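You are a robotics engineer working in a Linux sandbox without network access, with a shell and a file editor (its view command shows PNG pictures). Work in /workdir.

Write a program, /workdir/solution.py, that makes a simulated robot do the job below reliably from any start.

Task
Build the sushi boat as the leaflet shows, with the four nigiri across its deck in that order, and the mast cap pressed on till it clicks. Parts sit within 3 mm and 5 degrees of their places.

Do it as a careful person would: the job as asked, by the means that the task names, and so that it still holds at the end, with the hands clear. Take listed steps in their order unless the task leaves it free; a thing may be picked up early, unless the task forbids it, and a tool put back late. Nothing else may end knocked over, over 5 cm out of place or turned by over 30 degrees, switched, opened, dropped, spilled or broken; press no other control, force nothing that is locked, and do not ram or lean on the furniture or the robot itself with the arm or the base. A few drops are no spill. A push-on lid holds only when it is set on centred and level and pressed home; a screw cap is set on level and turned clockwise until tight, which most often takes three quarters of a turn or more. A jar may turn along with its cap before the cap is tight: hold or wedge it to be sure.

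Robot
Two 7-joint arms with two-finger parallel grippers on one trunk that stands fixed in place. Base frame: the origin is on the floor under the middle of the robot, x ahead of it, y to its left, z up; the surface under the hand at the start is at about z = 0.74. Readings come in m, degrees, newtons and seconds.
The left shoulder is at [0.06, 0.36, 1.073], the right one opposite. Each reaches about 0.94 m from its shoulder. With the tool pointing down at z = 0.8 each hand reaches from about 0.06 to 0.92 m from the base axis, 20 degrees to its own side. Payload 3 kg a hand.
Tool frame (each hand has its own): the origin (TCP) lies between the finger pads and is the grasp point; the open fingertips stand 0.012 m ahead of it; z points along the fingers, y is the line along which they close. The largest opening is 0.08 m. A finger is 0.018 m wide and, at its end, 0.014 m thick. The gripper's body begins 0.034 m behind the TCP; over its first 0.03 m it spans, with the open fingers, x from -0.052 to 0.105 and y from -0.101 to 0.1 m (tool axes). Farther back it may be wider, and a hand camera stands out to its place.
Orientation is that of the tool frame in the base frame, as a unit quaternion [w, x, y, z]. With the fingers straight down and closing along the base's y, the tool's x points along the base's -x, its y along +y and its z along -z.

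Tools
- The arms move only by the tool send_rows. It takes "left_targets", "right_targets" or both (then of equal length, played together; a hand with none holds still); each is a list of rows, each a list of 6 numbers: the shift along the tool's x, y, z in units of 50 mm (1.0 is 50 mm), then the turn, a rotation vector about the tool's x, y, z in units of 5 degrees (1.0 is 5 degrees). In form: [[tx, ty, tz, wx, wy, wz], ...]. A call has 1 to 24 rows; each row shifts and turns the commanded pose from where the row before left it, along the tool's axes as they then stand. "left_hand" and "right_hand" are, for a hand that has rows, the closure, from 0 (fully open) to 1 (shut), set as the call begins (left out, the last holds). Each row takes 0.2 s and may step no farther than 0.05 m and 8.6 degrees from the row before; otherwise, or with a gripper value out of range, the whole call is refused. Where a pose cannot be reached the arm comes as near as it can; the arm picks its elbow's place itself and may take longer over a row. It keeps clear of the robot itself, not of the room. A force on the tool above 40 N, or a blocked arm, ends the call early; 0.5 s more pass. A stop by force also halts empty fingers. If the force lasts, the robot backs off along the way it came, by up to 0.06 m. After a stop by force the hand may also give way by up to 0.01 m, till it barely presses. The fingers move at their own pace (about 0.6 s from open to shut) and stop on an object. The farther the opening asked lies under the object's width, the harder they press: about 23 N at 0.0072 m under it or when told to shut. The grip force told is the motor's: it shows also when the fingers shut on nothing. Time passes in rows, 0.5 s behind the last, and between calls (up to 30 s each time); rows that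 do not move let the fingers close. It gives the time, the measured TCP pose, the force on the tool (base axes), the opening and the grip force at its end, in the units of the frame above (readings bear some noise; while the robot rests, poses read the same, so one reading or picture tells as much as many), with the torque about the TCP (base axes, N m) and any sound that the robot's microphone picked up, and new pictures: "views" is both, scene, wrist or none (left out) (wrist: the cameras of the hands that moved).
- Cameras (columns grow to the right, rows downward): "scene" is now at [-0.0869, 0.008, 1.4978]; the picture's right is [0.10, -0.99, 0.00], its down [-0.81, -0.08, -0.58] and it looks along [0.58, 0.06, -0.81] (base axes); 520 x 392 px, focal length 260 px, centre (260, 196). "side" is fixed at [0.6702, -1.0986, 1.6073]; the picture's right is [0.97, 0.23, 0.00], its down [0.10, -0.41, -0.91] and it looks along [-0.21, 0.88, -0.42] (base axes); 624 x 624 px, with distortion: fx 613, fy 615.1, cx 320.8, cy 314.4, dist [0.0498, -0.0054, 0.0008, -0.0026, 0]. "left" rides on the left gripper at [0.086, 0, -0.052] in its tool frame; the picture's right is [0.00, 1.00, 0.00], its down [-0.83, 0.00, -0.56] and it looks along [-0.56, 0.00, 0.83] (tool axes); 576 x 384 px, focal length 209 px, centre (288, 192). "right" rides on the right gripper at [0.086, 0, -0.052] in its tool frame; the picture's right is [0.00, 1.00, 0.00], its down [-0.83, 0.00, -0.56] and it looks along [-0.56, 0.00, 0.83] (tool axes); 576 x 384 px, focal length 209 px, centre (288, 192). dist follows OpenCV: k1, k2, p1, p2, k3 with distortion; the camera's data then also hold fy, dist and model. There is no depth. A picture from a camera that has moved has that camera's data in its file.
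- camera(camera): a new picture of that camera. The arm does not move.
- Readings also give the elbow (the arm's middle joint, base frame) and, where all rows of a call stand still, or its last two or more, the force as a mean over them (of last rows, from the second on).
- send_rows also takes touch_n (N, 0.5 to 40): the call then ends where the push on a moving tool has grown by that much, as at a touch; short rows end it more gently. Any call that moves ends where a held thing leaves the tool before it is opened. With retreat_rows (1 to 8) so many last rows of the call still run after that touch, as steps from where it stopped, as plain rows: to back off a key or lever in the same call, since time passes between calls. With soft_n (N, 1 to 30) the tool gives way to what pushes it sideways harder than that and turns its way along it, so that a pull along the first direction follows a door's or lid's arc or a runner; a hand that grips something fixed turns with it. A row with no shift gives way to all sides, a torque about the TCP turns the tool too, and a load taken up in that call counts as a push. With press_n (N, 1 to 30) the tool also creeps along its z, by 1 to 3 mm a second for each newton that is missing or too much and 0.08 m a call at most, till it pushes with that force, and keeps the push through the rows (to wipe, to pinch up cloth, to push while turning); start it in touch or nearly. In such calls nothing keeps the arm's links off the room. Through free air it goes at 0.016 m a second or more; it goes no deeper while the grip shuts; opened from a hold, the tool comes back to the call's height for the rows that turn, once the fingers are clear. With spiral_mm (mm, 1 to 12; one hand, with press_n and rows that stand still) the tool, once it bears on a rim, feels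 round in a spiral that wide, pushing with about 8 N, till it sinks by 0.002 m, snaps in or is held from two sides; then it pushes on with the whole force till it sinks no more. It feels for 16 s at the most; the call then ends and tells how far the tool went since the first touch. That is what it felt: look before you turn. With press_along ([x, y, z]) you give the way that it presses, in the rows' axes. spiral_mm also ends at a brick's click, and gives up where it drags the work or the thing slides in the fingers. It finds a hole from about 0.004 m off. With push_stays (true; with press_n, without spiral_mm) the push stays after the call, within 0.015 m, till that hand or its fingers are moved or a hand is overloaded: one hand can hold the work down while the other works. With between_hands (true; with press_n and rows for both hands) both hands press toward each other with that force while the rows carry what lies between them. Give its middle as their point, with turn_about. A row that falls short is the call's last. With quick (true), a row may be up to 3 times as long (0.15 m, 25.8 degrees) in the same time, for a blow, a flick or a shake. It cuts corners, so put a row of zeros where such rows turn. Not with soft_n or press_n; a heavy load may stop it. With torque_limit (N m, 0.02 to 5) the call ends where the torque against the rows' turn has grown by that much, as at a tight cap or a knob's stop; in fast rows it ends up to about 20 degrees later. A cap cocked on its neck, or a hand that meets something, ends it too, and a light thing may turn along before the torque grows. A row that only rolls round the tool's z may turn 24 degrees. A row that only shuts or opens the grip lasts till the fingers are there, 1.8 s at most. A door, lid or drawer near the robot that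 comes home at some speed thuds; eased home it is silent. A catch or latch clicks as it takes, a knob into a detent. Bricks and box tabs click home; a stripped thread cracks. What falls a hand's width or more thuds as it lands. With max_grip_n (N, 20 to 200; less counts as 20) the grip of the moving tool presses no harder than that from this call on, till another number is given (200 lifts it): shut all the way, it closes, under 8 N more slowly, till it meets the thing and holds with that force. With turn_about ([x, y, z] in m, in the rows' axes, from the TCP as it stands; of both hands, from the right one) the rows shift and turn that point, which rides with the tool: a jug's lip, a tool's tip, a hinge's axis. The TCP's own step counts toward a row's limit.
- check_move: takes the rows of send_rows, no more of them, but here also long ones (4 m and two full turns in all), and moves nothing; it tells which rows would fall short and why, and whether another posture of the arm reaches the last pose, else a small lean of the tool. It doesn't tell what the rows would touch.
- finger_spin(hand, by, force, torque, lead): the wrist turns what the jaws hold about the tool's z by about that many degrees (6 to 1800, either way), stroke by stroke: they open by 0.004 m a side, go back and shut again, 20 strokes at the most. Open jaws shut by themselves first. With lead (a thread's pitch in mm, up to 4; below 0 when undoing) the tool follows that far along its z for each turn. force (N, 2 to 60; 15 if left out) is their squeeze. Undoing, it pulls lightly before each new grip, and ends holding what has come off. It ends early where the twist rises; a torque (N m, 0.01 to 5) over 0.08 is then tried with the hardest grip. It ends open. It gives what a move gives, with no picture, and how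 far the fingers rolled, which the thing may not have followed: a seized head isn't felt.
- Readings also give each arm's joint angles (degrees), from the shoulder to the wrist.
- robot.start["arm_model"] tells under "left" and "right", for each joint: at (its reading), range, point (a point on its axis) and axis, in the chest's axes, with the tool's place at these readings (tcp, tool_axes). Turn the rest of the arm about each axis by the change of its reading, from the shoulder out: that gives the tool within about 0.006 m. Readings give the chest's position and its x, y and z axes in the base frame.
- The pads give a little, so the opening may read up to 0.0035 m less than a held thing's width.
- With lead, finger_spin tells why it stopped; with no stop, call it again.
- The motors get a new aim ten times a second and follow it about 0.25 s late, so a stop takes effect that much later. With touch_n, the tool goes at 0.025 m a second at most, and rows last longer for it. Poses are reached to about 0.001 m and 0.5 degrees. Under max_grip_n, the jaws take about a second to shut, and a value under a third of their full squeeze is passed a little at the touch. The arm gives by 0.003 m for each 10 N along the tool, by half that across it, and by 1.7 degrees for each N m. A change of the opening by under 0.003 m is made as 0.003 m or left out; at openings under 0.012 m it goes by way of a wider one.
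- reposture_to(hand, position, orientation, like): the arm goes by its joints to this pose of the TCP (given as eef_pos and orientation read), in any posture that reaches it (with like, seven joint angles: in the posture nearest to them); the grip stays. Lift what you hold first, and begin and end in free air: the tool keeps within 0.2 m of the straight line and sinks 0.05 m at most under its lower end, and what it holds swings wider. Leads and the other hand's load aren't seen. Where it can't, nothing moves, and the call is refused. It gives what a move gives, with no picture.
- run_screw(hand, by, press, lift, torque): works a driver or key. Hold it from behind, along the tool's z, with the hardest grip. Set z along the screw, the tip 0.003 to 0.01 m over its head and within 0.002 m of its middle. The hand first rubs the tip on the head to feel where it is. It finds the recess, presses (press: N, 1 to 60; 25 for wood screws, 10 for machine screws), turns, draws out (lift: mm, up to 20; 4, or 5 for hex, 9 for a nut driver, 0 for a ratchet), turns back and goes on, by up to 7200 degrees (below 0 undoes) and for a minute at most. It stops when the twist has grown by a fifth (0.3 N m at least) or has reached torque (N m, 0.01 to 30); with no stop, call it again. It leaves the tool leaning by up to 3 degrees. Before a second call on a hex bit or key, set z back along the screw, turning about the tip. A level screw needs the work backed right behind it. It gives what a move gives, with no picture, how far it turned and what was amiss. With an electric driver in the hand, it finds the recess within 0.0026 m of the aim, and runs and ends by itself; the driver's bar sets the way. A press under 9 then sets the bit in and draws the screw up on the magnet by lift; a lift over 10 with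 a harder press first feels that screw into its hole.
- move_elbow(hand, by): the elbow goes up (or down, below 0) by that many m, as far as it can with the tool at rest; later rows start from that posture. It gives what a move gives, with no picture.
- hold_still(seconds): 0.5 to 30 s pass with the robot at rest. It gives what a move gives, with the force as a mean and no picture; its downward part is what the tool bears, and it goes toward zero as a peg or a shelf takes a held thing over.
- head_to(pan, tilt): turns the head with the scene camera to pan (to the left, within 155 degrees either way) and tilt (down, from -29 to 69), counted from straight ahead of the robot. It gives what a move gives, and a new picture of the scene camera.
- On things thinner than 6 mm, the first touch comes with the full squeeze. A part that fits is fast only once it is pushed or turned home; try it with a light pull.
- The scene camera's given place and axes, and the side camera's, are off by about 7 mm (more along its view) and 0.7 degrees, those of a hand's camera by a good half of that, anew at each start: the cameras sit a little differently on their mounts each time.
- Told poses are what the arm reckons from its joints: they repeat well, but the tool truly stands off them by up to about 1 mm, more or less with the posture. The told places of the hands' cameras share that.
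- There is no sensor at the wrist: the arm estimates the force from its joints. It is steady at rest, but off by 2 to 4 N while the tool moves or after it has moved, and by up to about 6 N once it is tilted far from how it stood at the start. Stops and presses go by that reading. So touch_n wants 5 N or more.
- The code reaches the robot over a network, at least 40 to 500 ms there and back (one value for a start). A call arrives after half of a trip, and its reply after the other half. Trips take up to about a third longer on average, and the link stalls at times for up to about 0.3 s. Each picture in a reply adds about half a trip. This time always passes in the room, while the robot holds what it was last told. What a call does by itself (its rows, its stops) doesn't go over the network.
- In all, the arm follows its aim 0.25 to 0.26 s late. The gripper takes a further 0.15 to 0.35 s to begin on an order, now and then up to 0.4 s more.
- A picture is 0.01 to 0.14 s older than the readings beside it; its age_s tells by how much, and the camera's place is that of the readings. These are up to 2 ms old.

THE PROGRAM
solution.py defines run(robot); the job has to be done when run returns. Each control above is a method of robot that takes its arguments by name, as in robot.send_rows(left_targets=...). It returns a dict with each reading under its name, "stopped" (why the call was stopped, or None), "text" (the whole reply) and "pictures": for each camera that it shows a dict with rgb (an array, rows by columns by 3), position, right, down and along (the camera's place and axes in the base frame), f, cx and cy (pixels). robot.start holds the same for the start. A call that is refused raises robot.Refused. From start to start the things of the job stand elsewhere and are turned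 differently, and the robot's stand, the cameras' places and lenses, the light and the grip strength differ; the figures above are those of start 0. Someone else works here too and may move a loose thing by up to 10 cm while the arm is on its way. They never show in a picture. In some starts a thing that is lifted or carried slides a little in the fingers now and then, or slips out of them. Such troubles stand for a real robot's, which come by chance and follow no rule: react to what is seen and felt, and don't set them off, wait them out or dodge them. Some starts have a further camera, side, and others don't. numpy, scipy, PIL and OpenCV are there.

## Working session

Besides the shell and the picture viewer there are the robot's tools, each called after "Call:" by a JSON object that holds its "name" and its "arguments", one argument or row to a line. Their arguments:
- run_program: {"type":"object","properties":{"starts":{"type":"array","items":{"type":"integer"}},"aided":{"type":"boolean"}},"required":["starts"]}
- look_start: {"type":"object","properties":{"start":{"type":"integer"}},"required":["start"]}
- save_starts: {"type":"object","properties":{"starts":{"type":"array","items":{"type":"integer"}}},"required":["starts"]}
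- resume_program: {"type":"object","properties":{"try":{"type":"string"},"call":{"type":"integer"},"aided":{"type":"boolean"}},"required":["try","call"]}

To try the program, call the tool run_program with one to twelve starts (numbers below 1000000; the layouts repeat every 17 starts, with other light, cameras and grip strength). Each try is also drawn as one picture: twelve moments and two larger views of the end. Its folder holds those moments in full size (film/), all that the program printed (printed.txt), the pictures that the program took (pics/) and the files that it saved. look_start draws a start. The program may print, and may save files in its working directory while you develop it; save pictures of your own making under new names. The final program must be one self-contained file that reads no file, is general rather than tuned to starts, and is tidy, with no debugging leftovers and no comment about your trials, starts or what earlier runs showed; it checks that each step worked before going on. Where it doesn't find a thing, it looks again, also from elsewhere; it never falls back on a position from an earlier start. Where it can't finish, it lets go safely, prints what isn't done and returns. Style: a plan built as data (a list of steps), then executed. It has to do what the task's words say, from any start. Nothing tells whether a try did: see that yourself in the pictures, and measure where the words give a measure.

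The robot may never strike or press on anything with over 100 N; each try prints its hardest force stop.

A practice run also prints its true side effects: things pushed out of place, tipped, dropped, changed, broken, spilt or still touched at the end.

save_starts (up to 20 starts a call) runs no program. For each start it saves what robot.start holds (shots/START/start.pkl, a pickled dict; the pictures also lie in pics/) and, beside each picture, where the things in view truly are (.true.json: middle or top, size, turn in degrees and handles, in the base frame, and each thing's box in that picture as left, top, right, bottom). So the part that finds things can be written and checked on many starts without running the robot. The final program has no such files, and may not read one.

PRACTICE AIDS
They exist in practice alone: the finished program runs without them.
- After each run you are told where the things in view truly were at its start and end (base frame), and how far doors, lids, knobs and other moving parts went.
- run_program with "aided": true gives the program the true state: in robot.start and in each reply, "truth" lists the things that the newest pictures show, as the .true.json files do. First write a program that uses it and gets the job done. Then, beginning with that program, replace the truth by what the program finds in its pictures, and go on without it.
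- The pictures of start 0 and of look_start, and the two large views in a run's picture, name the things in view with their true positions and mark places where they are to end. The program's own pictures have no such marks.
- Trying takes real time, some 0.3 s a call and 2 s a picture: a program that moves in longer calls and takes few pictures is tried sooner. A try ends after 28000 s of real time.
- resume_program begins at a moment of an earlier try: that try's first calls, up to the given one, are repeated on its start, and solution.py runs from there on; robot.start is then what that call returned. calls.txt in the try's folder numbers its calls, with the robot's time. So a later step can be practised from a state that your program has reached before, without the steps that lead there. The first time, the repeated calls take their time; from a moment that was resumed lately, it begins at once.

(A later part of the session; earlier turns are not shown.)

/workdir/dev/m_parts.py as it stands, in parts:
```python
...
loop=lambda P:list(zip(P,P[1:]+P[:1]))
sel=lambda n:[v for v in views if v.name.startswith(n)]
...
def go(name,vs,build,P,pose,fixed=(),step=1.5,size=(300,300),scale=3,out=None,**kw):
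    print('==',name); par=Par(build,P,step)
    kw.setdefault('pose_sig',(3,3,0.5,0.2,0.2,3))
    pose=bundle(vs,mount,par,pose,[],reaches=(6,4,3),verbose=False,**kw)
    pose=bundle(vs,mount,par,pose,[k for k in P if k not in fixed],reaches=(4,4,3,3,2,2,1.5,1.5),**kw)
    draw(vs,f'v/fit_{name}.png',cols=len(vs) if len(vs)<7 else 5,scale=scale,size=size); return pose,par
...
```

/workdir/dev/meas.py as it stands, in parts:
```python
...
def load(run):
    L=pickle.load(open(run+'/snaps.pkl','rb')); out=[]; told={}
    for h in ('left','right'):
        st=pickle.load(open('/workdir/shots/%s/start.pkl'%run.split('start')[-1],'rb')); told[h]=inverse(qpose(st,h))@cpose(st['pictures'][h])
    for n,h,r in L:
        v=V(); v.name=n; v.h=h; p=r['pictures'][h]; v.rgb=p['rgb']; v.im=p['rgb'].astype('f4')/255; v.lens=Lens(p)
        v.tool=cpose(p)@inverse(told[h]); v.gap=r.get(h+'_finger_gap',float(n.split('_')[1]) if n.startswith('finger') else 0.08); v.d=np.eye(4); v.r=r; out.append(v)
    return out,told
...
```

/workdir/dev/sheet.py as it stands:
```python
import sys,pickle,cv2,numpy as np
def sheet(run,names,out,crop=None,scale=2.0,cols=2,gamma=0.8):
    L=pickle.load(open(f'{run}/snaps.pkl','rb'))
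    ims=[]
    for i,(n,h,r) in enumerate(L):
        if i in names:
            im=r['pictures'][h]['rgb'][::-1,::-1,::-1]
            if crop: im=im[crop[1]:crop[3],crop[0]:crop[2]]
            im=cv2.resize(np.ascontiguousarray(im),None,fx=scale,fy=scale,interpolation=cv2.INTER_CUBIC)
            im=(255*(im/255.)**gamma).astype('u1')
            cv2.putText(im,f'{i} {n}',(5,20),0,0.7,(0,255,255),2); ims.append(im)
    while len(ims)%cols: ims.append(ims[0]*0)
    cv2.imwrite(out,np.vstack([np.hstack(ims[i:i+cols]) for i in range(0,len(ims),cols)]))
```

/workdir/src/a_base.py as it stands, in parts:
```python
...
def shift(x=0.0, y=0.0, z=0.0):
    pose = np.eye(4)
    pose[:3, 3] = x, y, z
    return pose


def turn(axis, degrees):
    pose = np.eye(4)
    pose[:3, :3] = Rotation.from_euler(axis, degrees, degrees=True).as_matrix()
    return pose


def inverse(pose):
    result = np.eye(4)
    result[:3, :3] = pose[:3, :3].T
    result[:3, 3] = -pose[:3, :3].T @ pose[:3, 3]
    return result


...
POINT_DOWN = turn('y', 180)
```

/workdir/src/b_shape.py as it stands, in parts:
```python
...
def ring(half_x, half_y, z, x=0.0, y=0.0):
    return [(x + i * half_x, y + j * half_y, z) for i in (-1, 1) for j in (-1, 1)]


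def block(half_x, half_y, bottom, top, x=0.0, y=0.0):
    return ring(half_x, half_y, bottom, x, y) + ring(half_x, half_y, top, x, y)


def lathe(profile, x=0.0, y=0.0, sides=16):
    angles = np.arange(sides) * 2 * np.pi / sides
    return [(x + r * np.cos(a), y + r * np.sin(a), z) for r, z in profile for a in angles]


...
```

View /workdir/v/a.png

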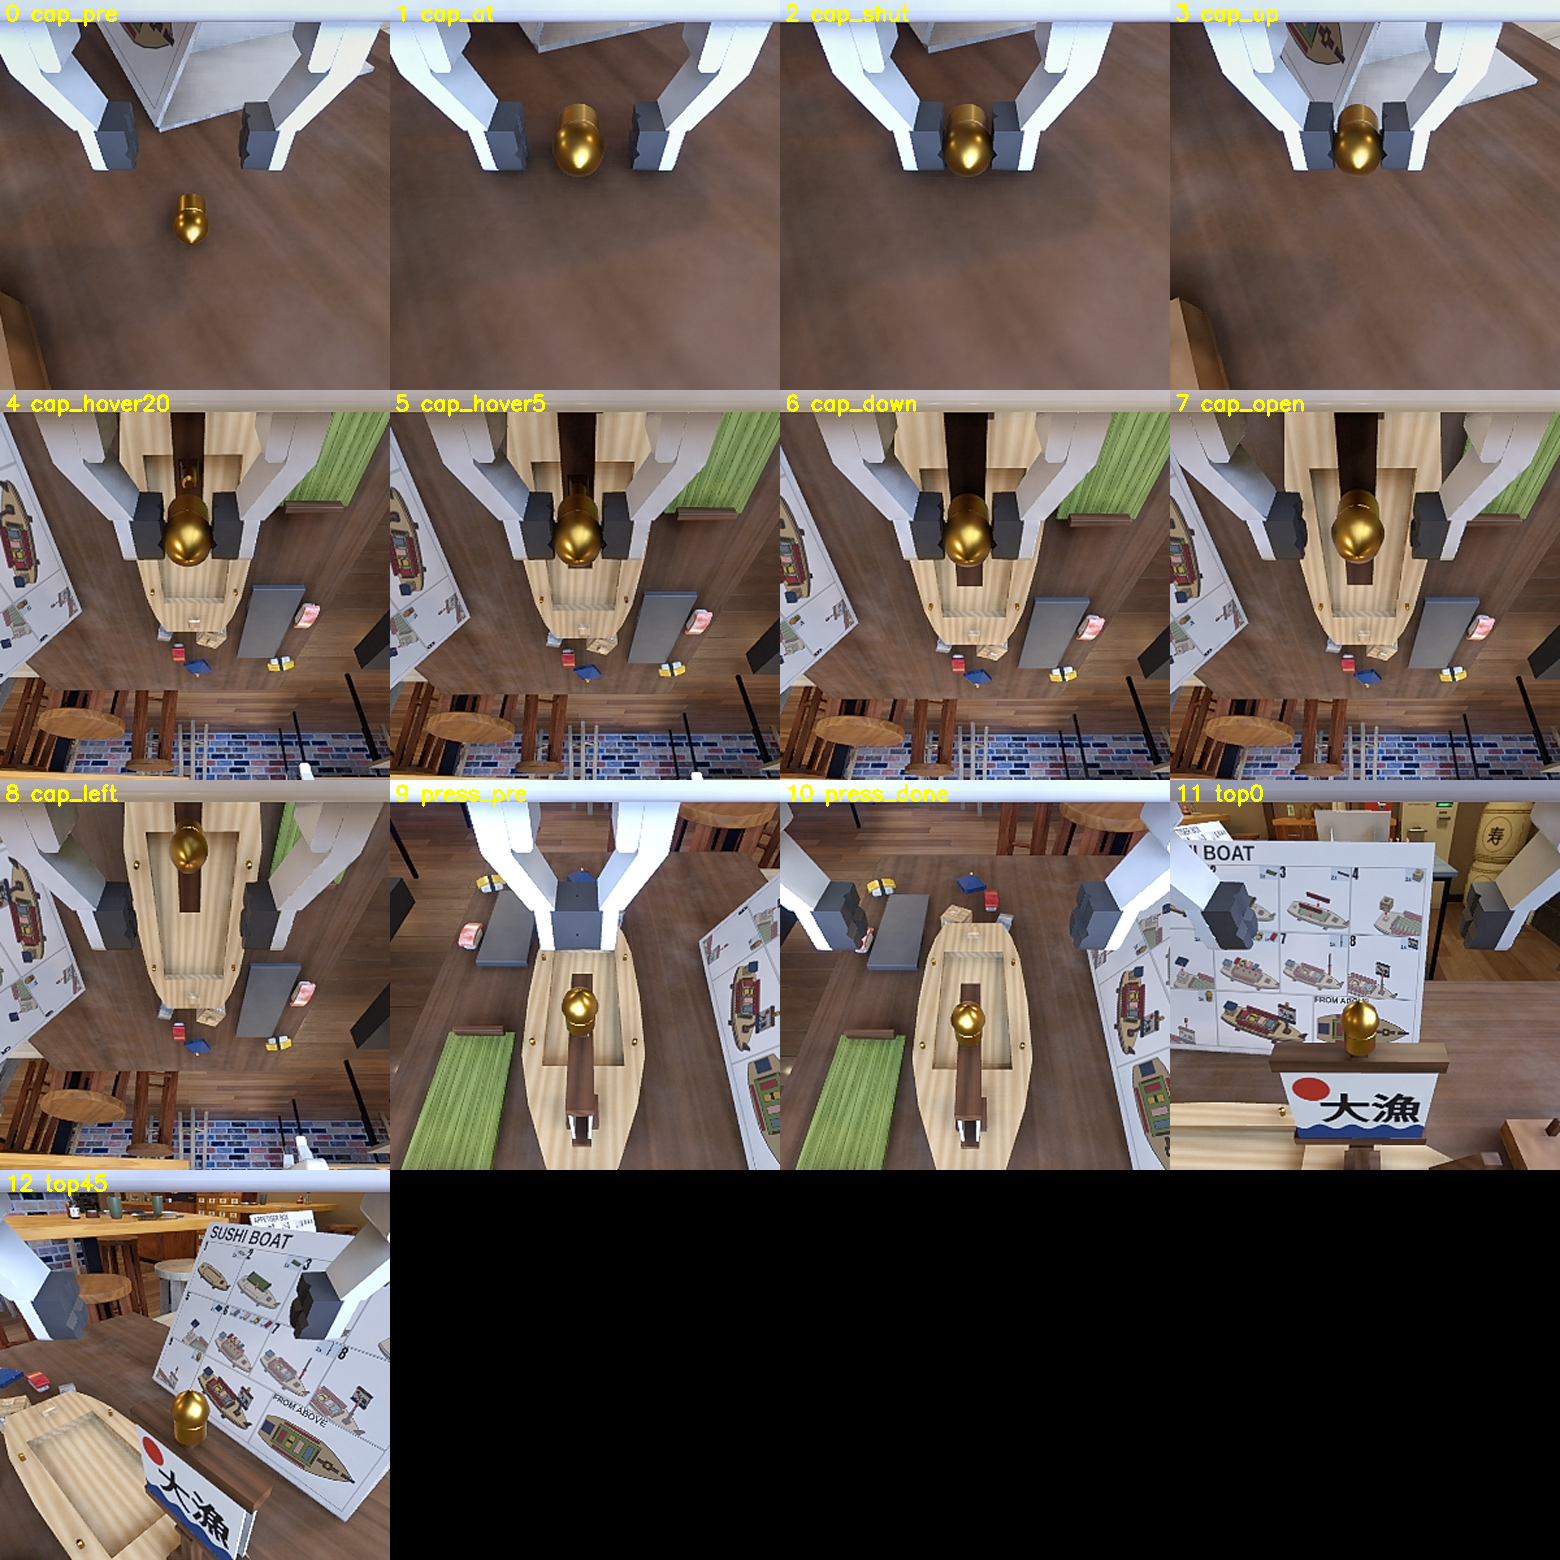

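```bash
cd /workdir; python3 - <<'E'
import json,pickle,numpy as np,cv2
for s in range(17):
    T={}
    for c in ('scene','left','right','side'):
        try:
            for t in json.load(open(f'shots/{s}/pics/000_{c}.true.json'))['things']: T[(t['name'],tuple(t['centre']))]=t
        except FileNotFoundError: pass
    print(s,[(t['name'][:4],t['tilt'],t['foot_top_z'],t['centre'][2]) for t in T.values() if 'nigiri' in t['name'] and (t['tilt'] or t['foot_top_z'][0]>0.742)])
s=pickle.load(open('shots/3/start.pkl','rb')); p=s['pictures']['left']; print({k:v for k,v in p.items() if k!='rgb'}, s['left_eef_pos'],s['left_orientation'])
L=pickle.load(open('runs/008_start2/snaps.pkl','rb')); print({k:v for k,v in L[12][2]['pictures']['right'].items() if k!='rgb'})
ims=[]
for i,box in ((11,(250,20,330,270)),(12,(250,20,330,270)),(14,(250,100,330,350)),(18,(270,120,350,370))):
    im=L[i][2]['pictures']['right']['rgb'][::-1,::-1,::-1][box[1]:box[3],box[0]:box[2]]
    ims.append(cv2.resize((255*(im/255.)**0.7).astype('u1'),None,fx=4.5,fy=4.5,interpolation=cv2.INTER_CUBIC))
cv2.imwrite('v/a.png',np.hstack(ims))
E
```

```text
0 [('omel', 17, [0.737, 0.78], 0.759)]
1 [('omel', 0, [0.752, 0.778], 0.765)]
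2 []
3 [('praw', 0, [0.752, 0.778], 0.765)]
4 [('praw', 90, [0.74, 0.767], 0.753), ('mack', 0, [0.752, 0.778], 0.765)]
5 [('omel', 0, [0.752, 0.778], 0.765), ('praw', 90, [0.74, 0.767], 0.753)]
6 [('tuna', 21, [0.737, 0.783], 0.76), ('omel', 28, [0.736, 0.789], 0.763)]
7 [('omel', 0, [0.752, 0.778], 0.765)]
8 [('omel', 0, [0.752, 0.778], 0.765), ('praw', 4, [0.738, 0.769], 0.754), ('mack', 20, [0.737, 0.784], 0.76)]
9 [('omel', 0, [0.752, 0.778], 0.765)]
10 [('tuna', 21, [0.737, 0.785], 0.761), ('praw', 0, [0.752, 0.778], 0.765)]
11 [('praw', 0, [0.752, 0.778], 0.765), ('mack', 0, [0.752, 0.778], 0.765)]
12 [('tuna', 0, [0.752, 0.778], 0.765), ('omel', 20, [0.737, 0.784], 0.76)]
13 [('tuna', 90, [0.74, 0.767], 0.753), ('omel', 90, [0.74, 0.767], 0.753)]
14 [('mack', 20, [0.737, 0.782], 0.76)]
15 [('mack', 0, [0.752, 0.778], 0.765)]
16 [('tuna', 0, [0.752, 0.778], 0.765)]
{'position': array([0.3413, 0.308 , 1.1328]), 'right': array([8.e-04, 1.e+00, 2.e-04]), 'down': array([ 8.266e-01, -7.000e-04,  5.627e-01]), 'along': array([ 5.627e-01, -2.000e-04, -8.266e-01]), 'f': 208.9, 'cx': 288.0, 'cy': 192.0, 'age_s': 0.029} [0.427, 0.309, 1.0808] [0.0, 0.0, 1.0, 0.0]
{'position': array([ 0.6916, -0.0881,  1.0278]), 'right': array([-0.0027, -1.    ,  0.0014]), 'down': array([-0.8266,  0.0031,  0.5628]), 'along': array([-5.628e-01,  3.000e-04, -8.267e-01]), 'f': 208.9, 'cx': 288.0, 'cy': 192.0, 'age_s': 0.041}
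```

View /workdir/v/a.png

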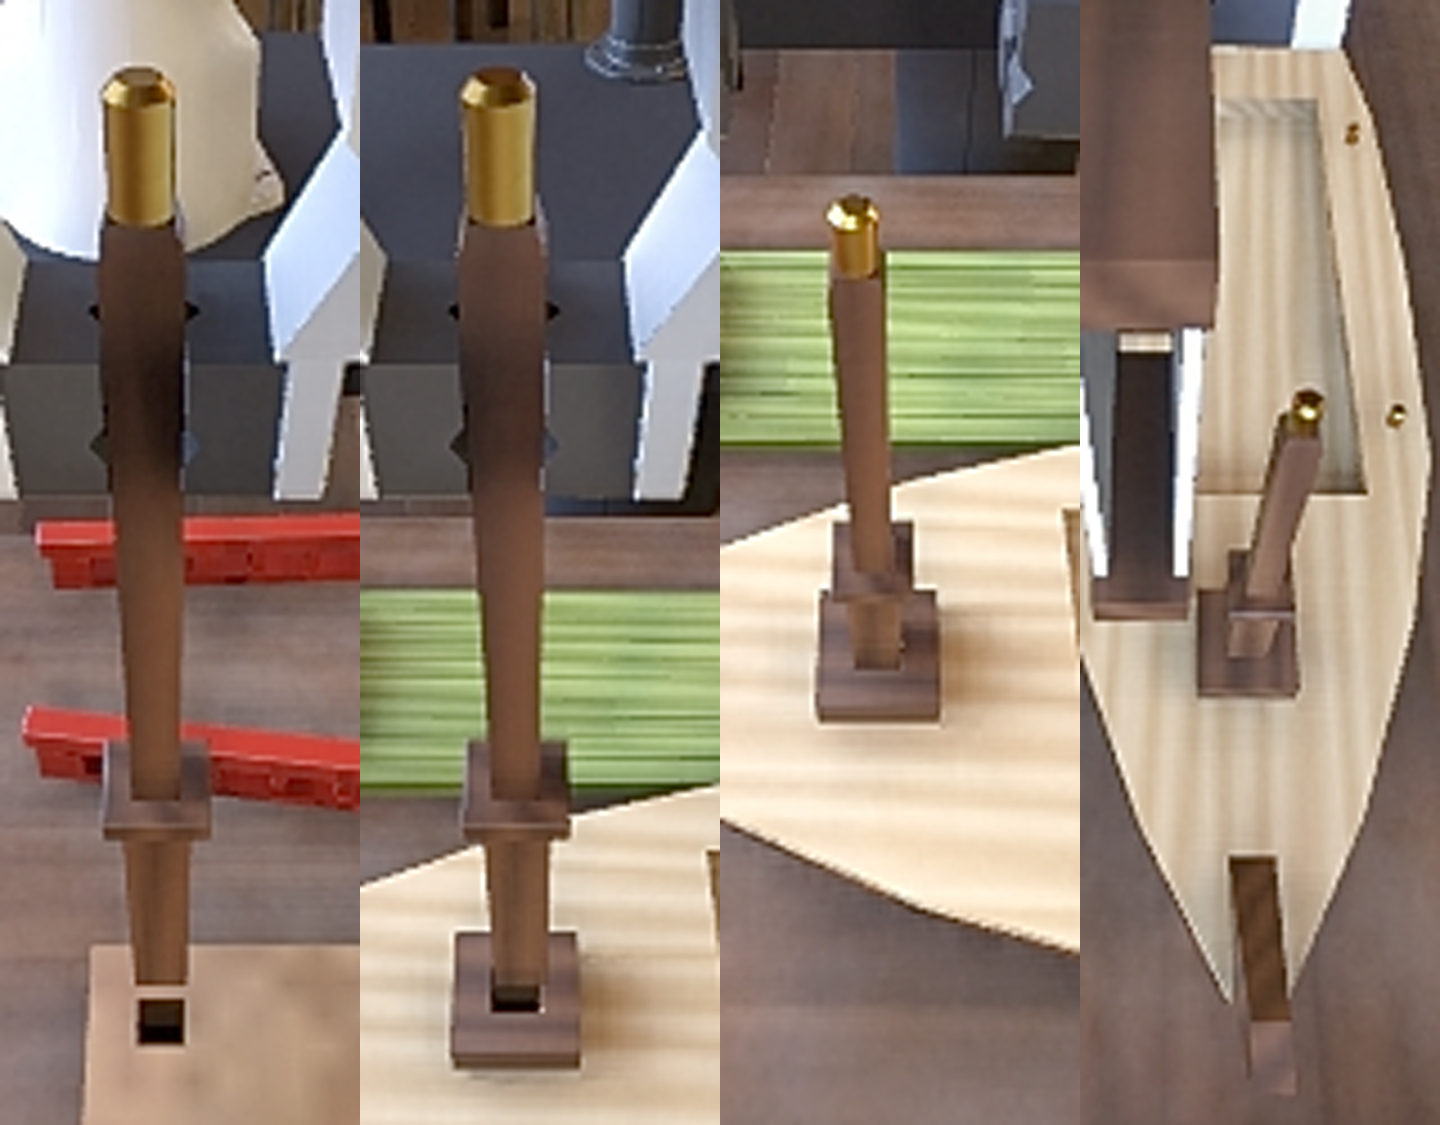

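```bash
cd /workdir; cat > dev/m_mast.py <<'E'
sys_argv=[]
exec(open('/workdir/dev/m_parts.py').read().split("if 'cabin' in which")[0])
v8,_=load('runs/008_start2'); N={v.name:v for v in v8}
def mast(p):
    return [(block(p['a'],p['a'],p['f'],p['c0']),{}),(block(p['c'],p['c'],p['c0'],p['c1']),{}),(block(p['u'],p['u'],p['c1'],p['u1'])+ring(p['u2'],p['u2'],p['u3']),{}),(lathe([(p['r'],p['u3']),(p['r'],p['top']-1.3),(p['r']-1.3,p['top'])]),sm)],[]
for c0,c1 in ((70,75),(76,80)):
    P=dict(a=5.8,f=22,c=9,c0=c0,c1=c1,u=4,u1=167,u2=3,u3=170.5,r=3,top=180.5)
    go('mast',sel('stand')+[N['mast_pre']],mast,P,shift(.575,-.334,.7438)@turn('z',-90),fixed=('f',),size=(300,600),scale=3,pose_sig=(2,2,0.01,1,1,3),psig=5)
    P['f']=26
    go('mast2',[N['mast_done'],N['sail_side']],mast,P,shift(.6051,-.0889,.7798)@turn('z',-90),fixed=('f',),size=(300,700),scale=4,pose_sig=(.5,.5,0.01,.5,.5,1),psig=3)
    P['f']=0
    v=N['mast_hover']; go('mast3',[v],mast,P,v.tool@inverse(shift(0,0,0.1565)@POINT_DOWN),size=(300,1000),scale=4,pose_sig=(.5,.5,0.3,.2,.2,1),psig=3)
E
python3 dev/m_mast.py; python3 -c "
import cv2,numpy as np
a=[cv2.imread(f'/workdir/v/fit_{n}.png') for n in ('mast','mast2','mast3')]
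a[0]=a[0][:600,:900]
H=1000
cv2.imwrite('/workdir/v/a.png',np.hstack([np.pad(i,((0,H-i.shape[0]),(0,0),(0,0))) for i in a]))"
```

```text
== mast
n 2085 rms px 0.18 pose [ 574.47 -334.41  743.8 ] [-89.82  -0.01  -0.16]
a=6.06(0.03)  c=8.99(0.06)  c0=72.35(1.19)  c1=76.46(0.30)  u=3.99(0.01)  u1=166.98(0.43)  u2=2.95(0.11)  u3=171.06(0.16)  r=3.06(0.05)  top=181.10(0.13)
== mast2
n 356 rms px 0.16 pose [605.   -89.49 779.8 ] [-89.55   0.48  -0.02]
a=6.07(0.10)  c=8.71(0.10)  c0=71.72(2.42)  c1=79.82(0.58)  u=4.00(0.04)  u1=167.21(1.02)  u2=3.06(0.20)  u3=170.92(0.41)  r=3.09(0.12)  top=181.00(0.37)
== mast3
n 173 rms px 0.17 pose [605.07 -88.38 820.79] [179.33  -0.04   0.03]
a=5.94(0.08)  f=2.73(1.38)  c=9.06(0.15)  c0=70.31(2.42)  c1=72.88(0.99)  u=3.96(0.05)  u1=167.82(1.14)  u2=3.22(0.31)  u3=170.67(0.54)  r=3.17(0.18)  top=180.50(3.00)
== mast
n 2294 rms px 0.18 pose [ 574.6  -334.38  743.8 ] [-89.92  -0.    -0.14]
a=6.06(0.03)  c=8.83(0.05)  c0=74.86(0.27)  c1=79.76(0.19)  u=3.99(0.01)  u1=166.73(0.35)  u2=3.00(0.11)  u3=171.01(0.16)  r=3.06(0.05)  top=181.08(0.13)
== mast2
n 359 rms px 0.16 pose [604.98 -89.61 779.8 ] [-89.57   0.46  -0.04]
a=6.07(0.10)  c=8.72(0.11)  c0=75.76(1.59)  c1=80.05(0.64)  u=3.99(0.04)  u1=167.06(1.27)  u2=3.03(0.22)  u3=171.02(0.41)  r=3.07(0.13)  top=181.11(0.37)
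== mast3
n 195 rms px 0.17 pose [605.27 -88.47 820.82] [179.97   0.01   0.06]
a=5.92(0.07)  f=3.13(1.36)  c=8.97(0.12)  c0=75.34(0.99)  c1=79.23(0.89)  u=3.95(0.05)  u1=167.65(1.03)  u2=3.02(0.35)  u3=170.60(0.54)  r=3.05(0.27)  top=180.50(3.00)
```

View /workdir/v/a.png

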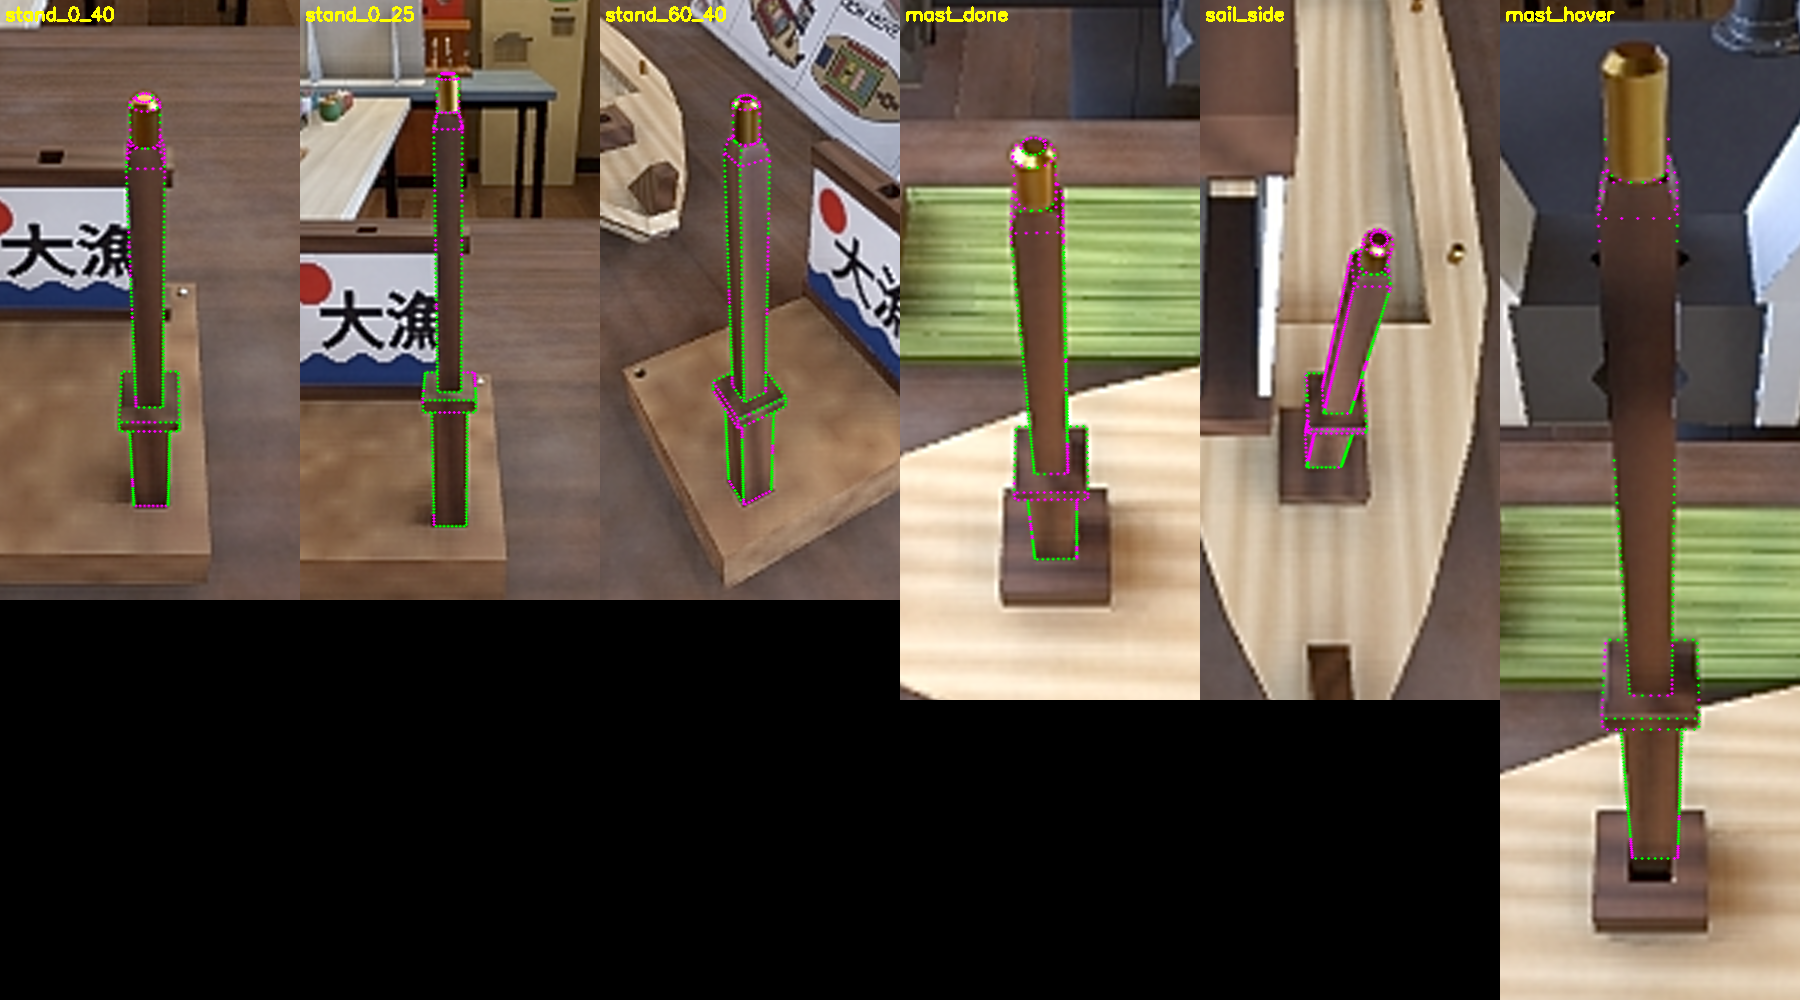

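```bash
cd /workdir; python3 - <<'E'
exec(open('dev/sheet.py').read())
sheet('runs/007_start2',[35,36,37,42,43,45,46,48,49,51,53,55],'v/a.png',scale=2.2,cols=3,crop=(168,40,408,240))
E
```

```text
(no output)
```

View /workdir/v/a.png

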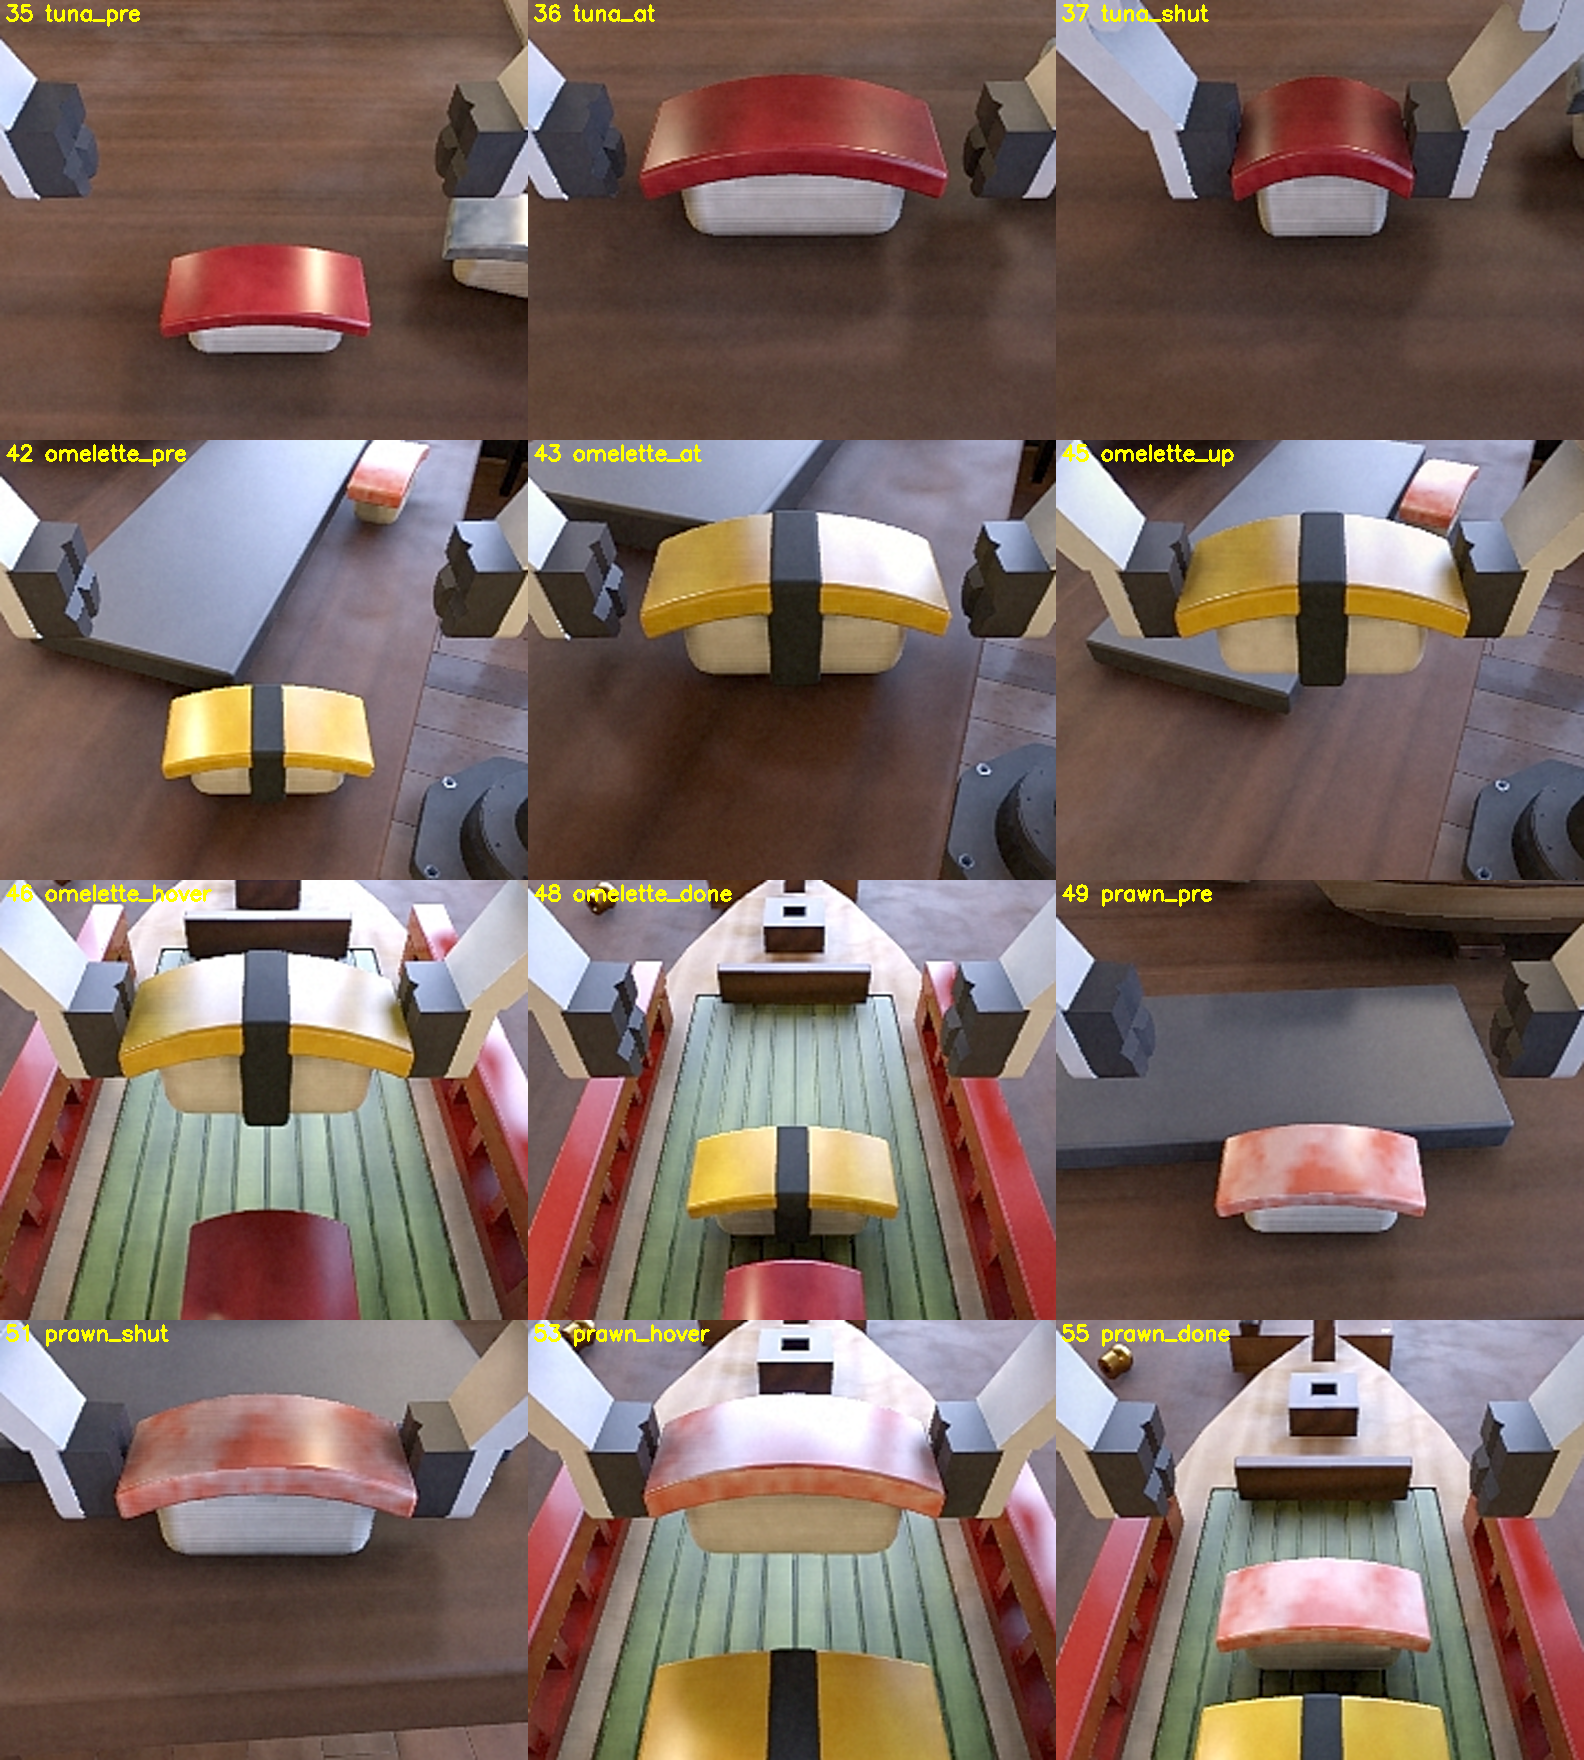

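```bash
cd /workdir; cat > dev/m_nig.py <<'E'
exec(open('/workdir/dev/m_parts.py').read().split("if 'cabin' in which")[0])
v7,_=load('runs/007_start2'); N={v.name:v for v in v7}
def nig(p):
    t=np.linspace(-1,1,7)
    top=[(p['l']*u,p['h']-p['drop']*u*u) for u in t]; bot=[(p['l2']*u,p['hb']-p['dropb']*u*u) for u in t]
    so=[([(s*p['w'],y,z) for s in (-1,1) for y,z in (top[i],top[i+1],bot[i],bot[i+1])],nd) for i in range(6)]
    li=[]
    for s in (-1,1): li+=loop([(s*p['w'],y,z) for y,z in top+bot[::-1]])
    li+=[((-p['w'],y,z),(p['w'],y,z)) for y,z in (top[0],top[-1],bot[0],bot[-1])]
    c=p['c']
    rice=ring(p['rw']-c,p['rl']-c,0)+block(p['rw'],p['rl']-c,c,16)+block(p['rw']-c,p['rl'],c,16)
    so.append((rice,sm))
    return so,li
P=dict(w=13.1,l=30,l2=29.5,h=26,drop=6.5,hb=19,dropb=6,rw=11,rl=22.5,c=2.5)
go('prawn',sel('prawn')+[N['prawn_pre'],N['prawn_at']],nig,P,shift(.393,.254,.740)@turn('z',176),size=(400,400),fixed=('c',))
go('omelette',sel('omelette')+[N['omelette_pre'],N['omelette_at']],nig,P,shift(.393,.44,.740)@turn('z',-70),size=(400,400),fixed=('c',))
E
python3 dev/m_nig.py; python3 -c "
import cv2,numpy as np
a=[cv2.imread(f'/workdir/v/fit_{n}.png') for n in ('prawn','omelette')]
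W=max(i.shape[1] for i in a)
cv2.imwrite('/workdir/v/a.png',np.vstack([np.pad(i,((0,0),(0,W-i.shape[1]),(0,0))) for i in a]))"
```

```text
== prawn
n 704 rms px 0.20 pose [392.81 255.18 740.03] [176.02  -0.43   0.04]
w=13.32(0.04)  l=29.74(0.07)  l2=29.79(0.12)  h=25.14(0.23)  drop=6.26(0.12)  hb=19.46(0.25)  dropb=5.76(0.19)  rw=11.03(0.23)  rl=23.32(0.11)
== omelette
n 673 rms px 0.19 pose [392.86 441.11 739.14] [-69.63   1.15   0.05]
w=13.02(0.04)  l=29.72(0.07)  l2=29.79(0.15)  h=26.11(0.27)  drop=6.34(0.11)  hb=19.25(0.30)  dropb=5.62(0.23)  rw=10.94(0.20)  rl=23.53(0.10)
```

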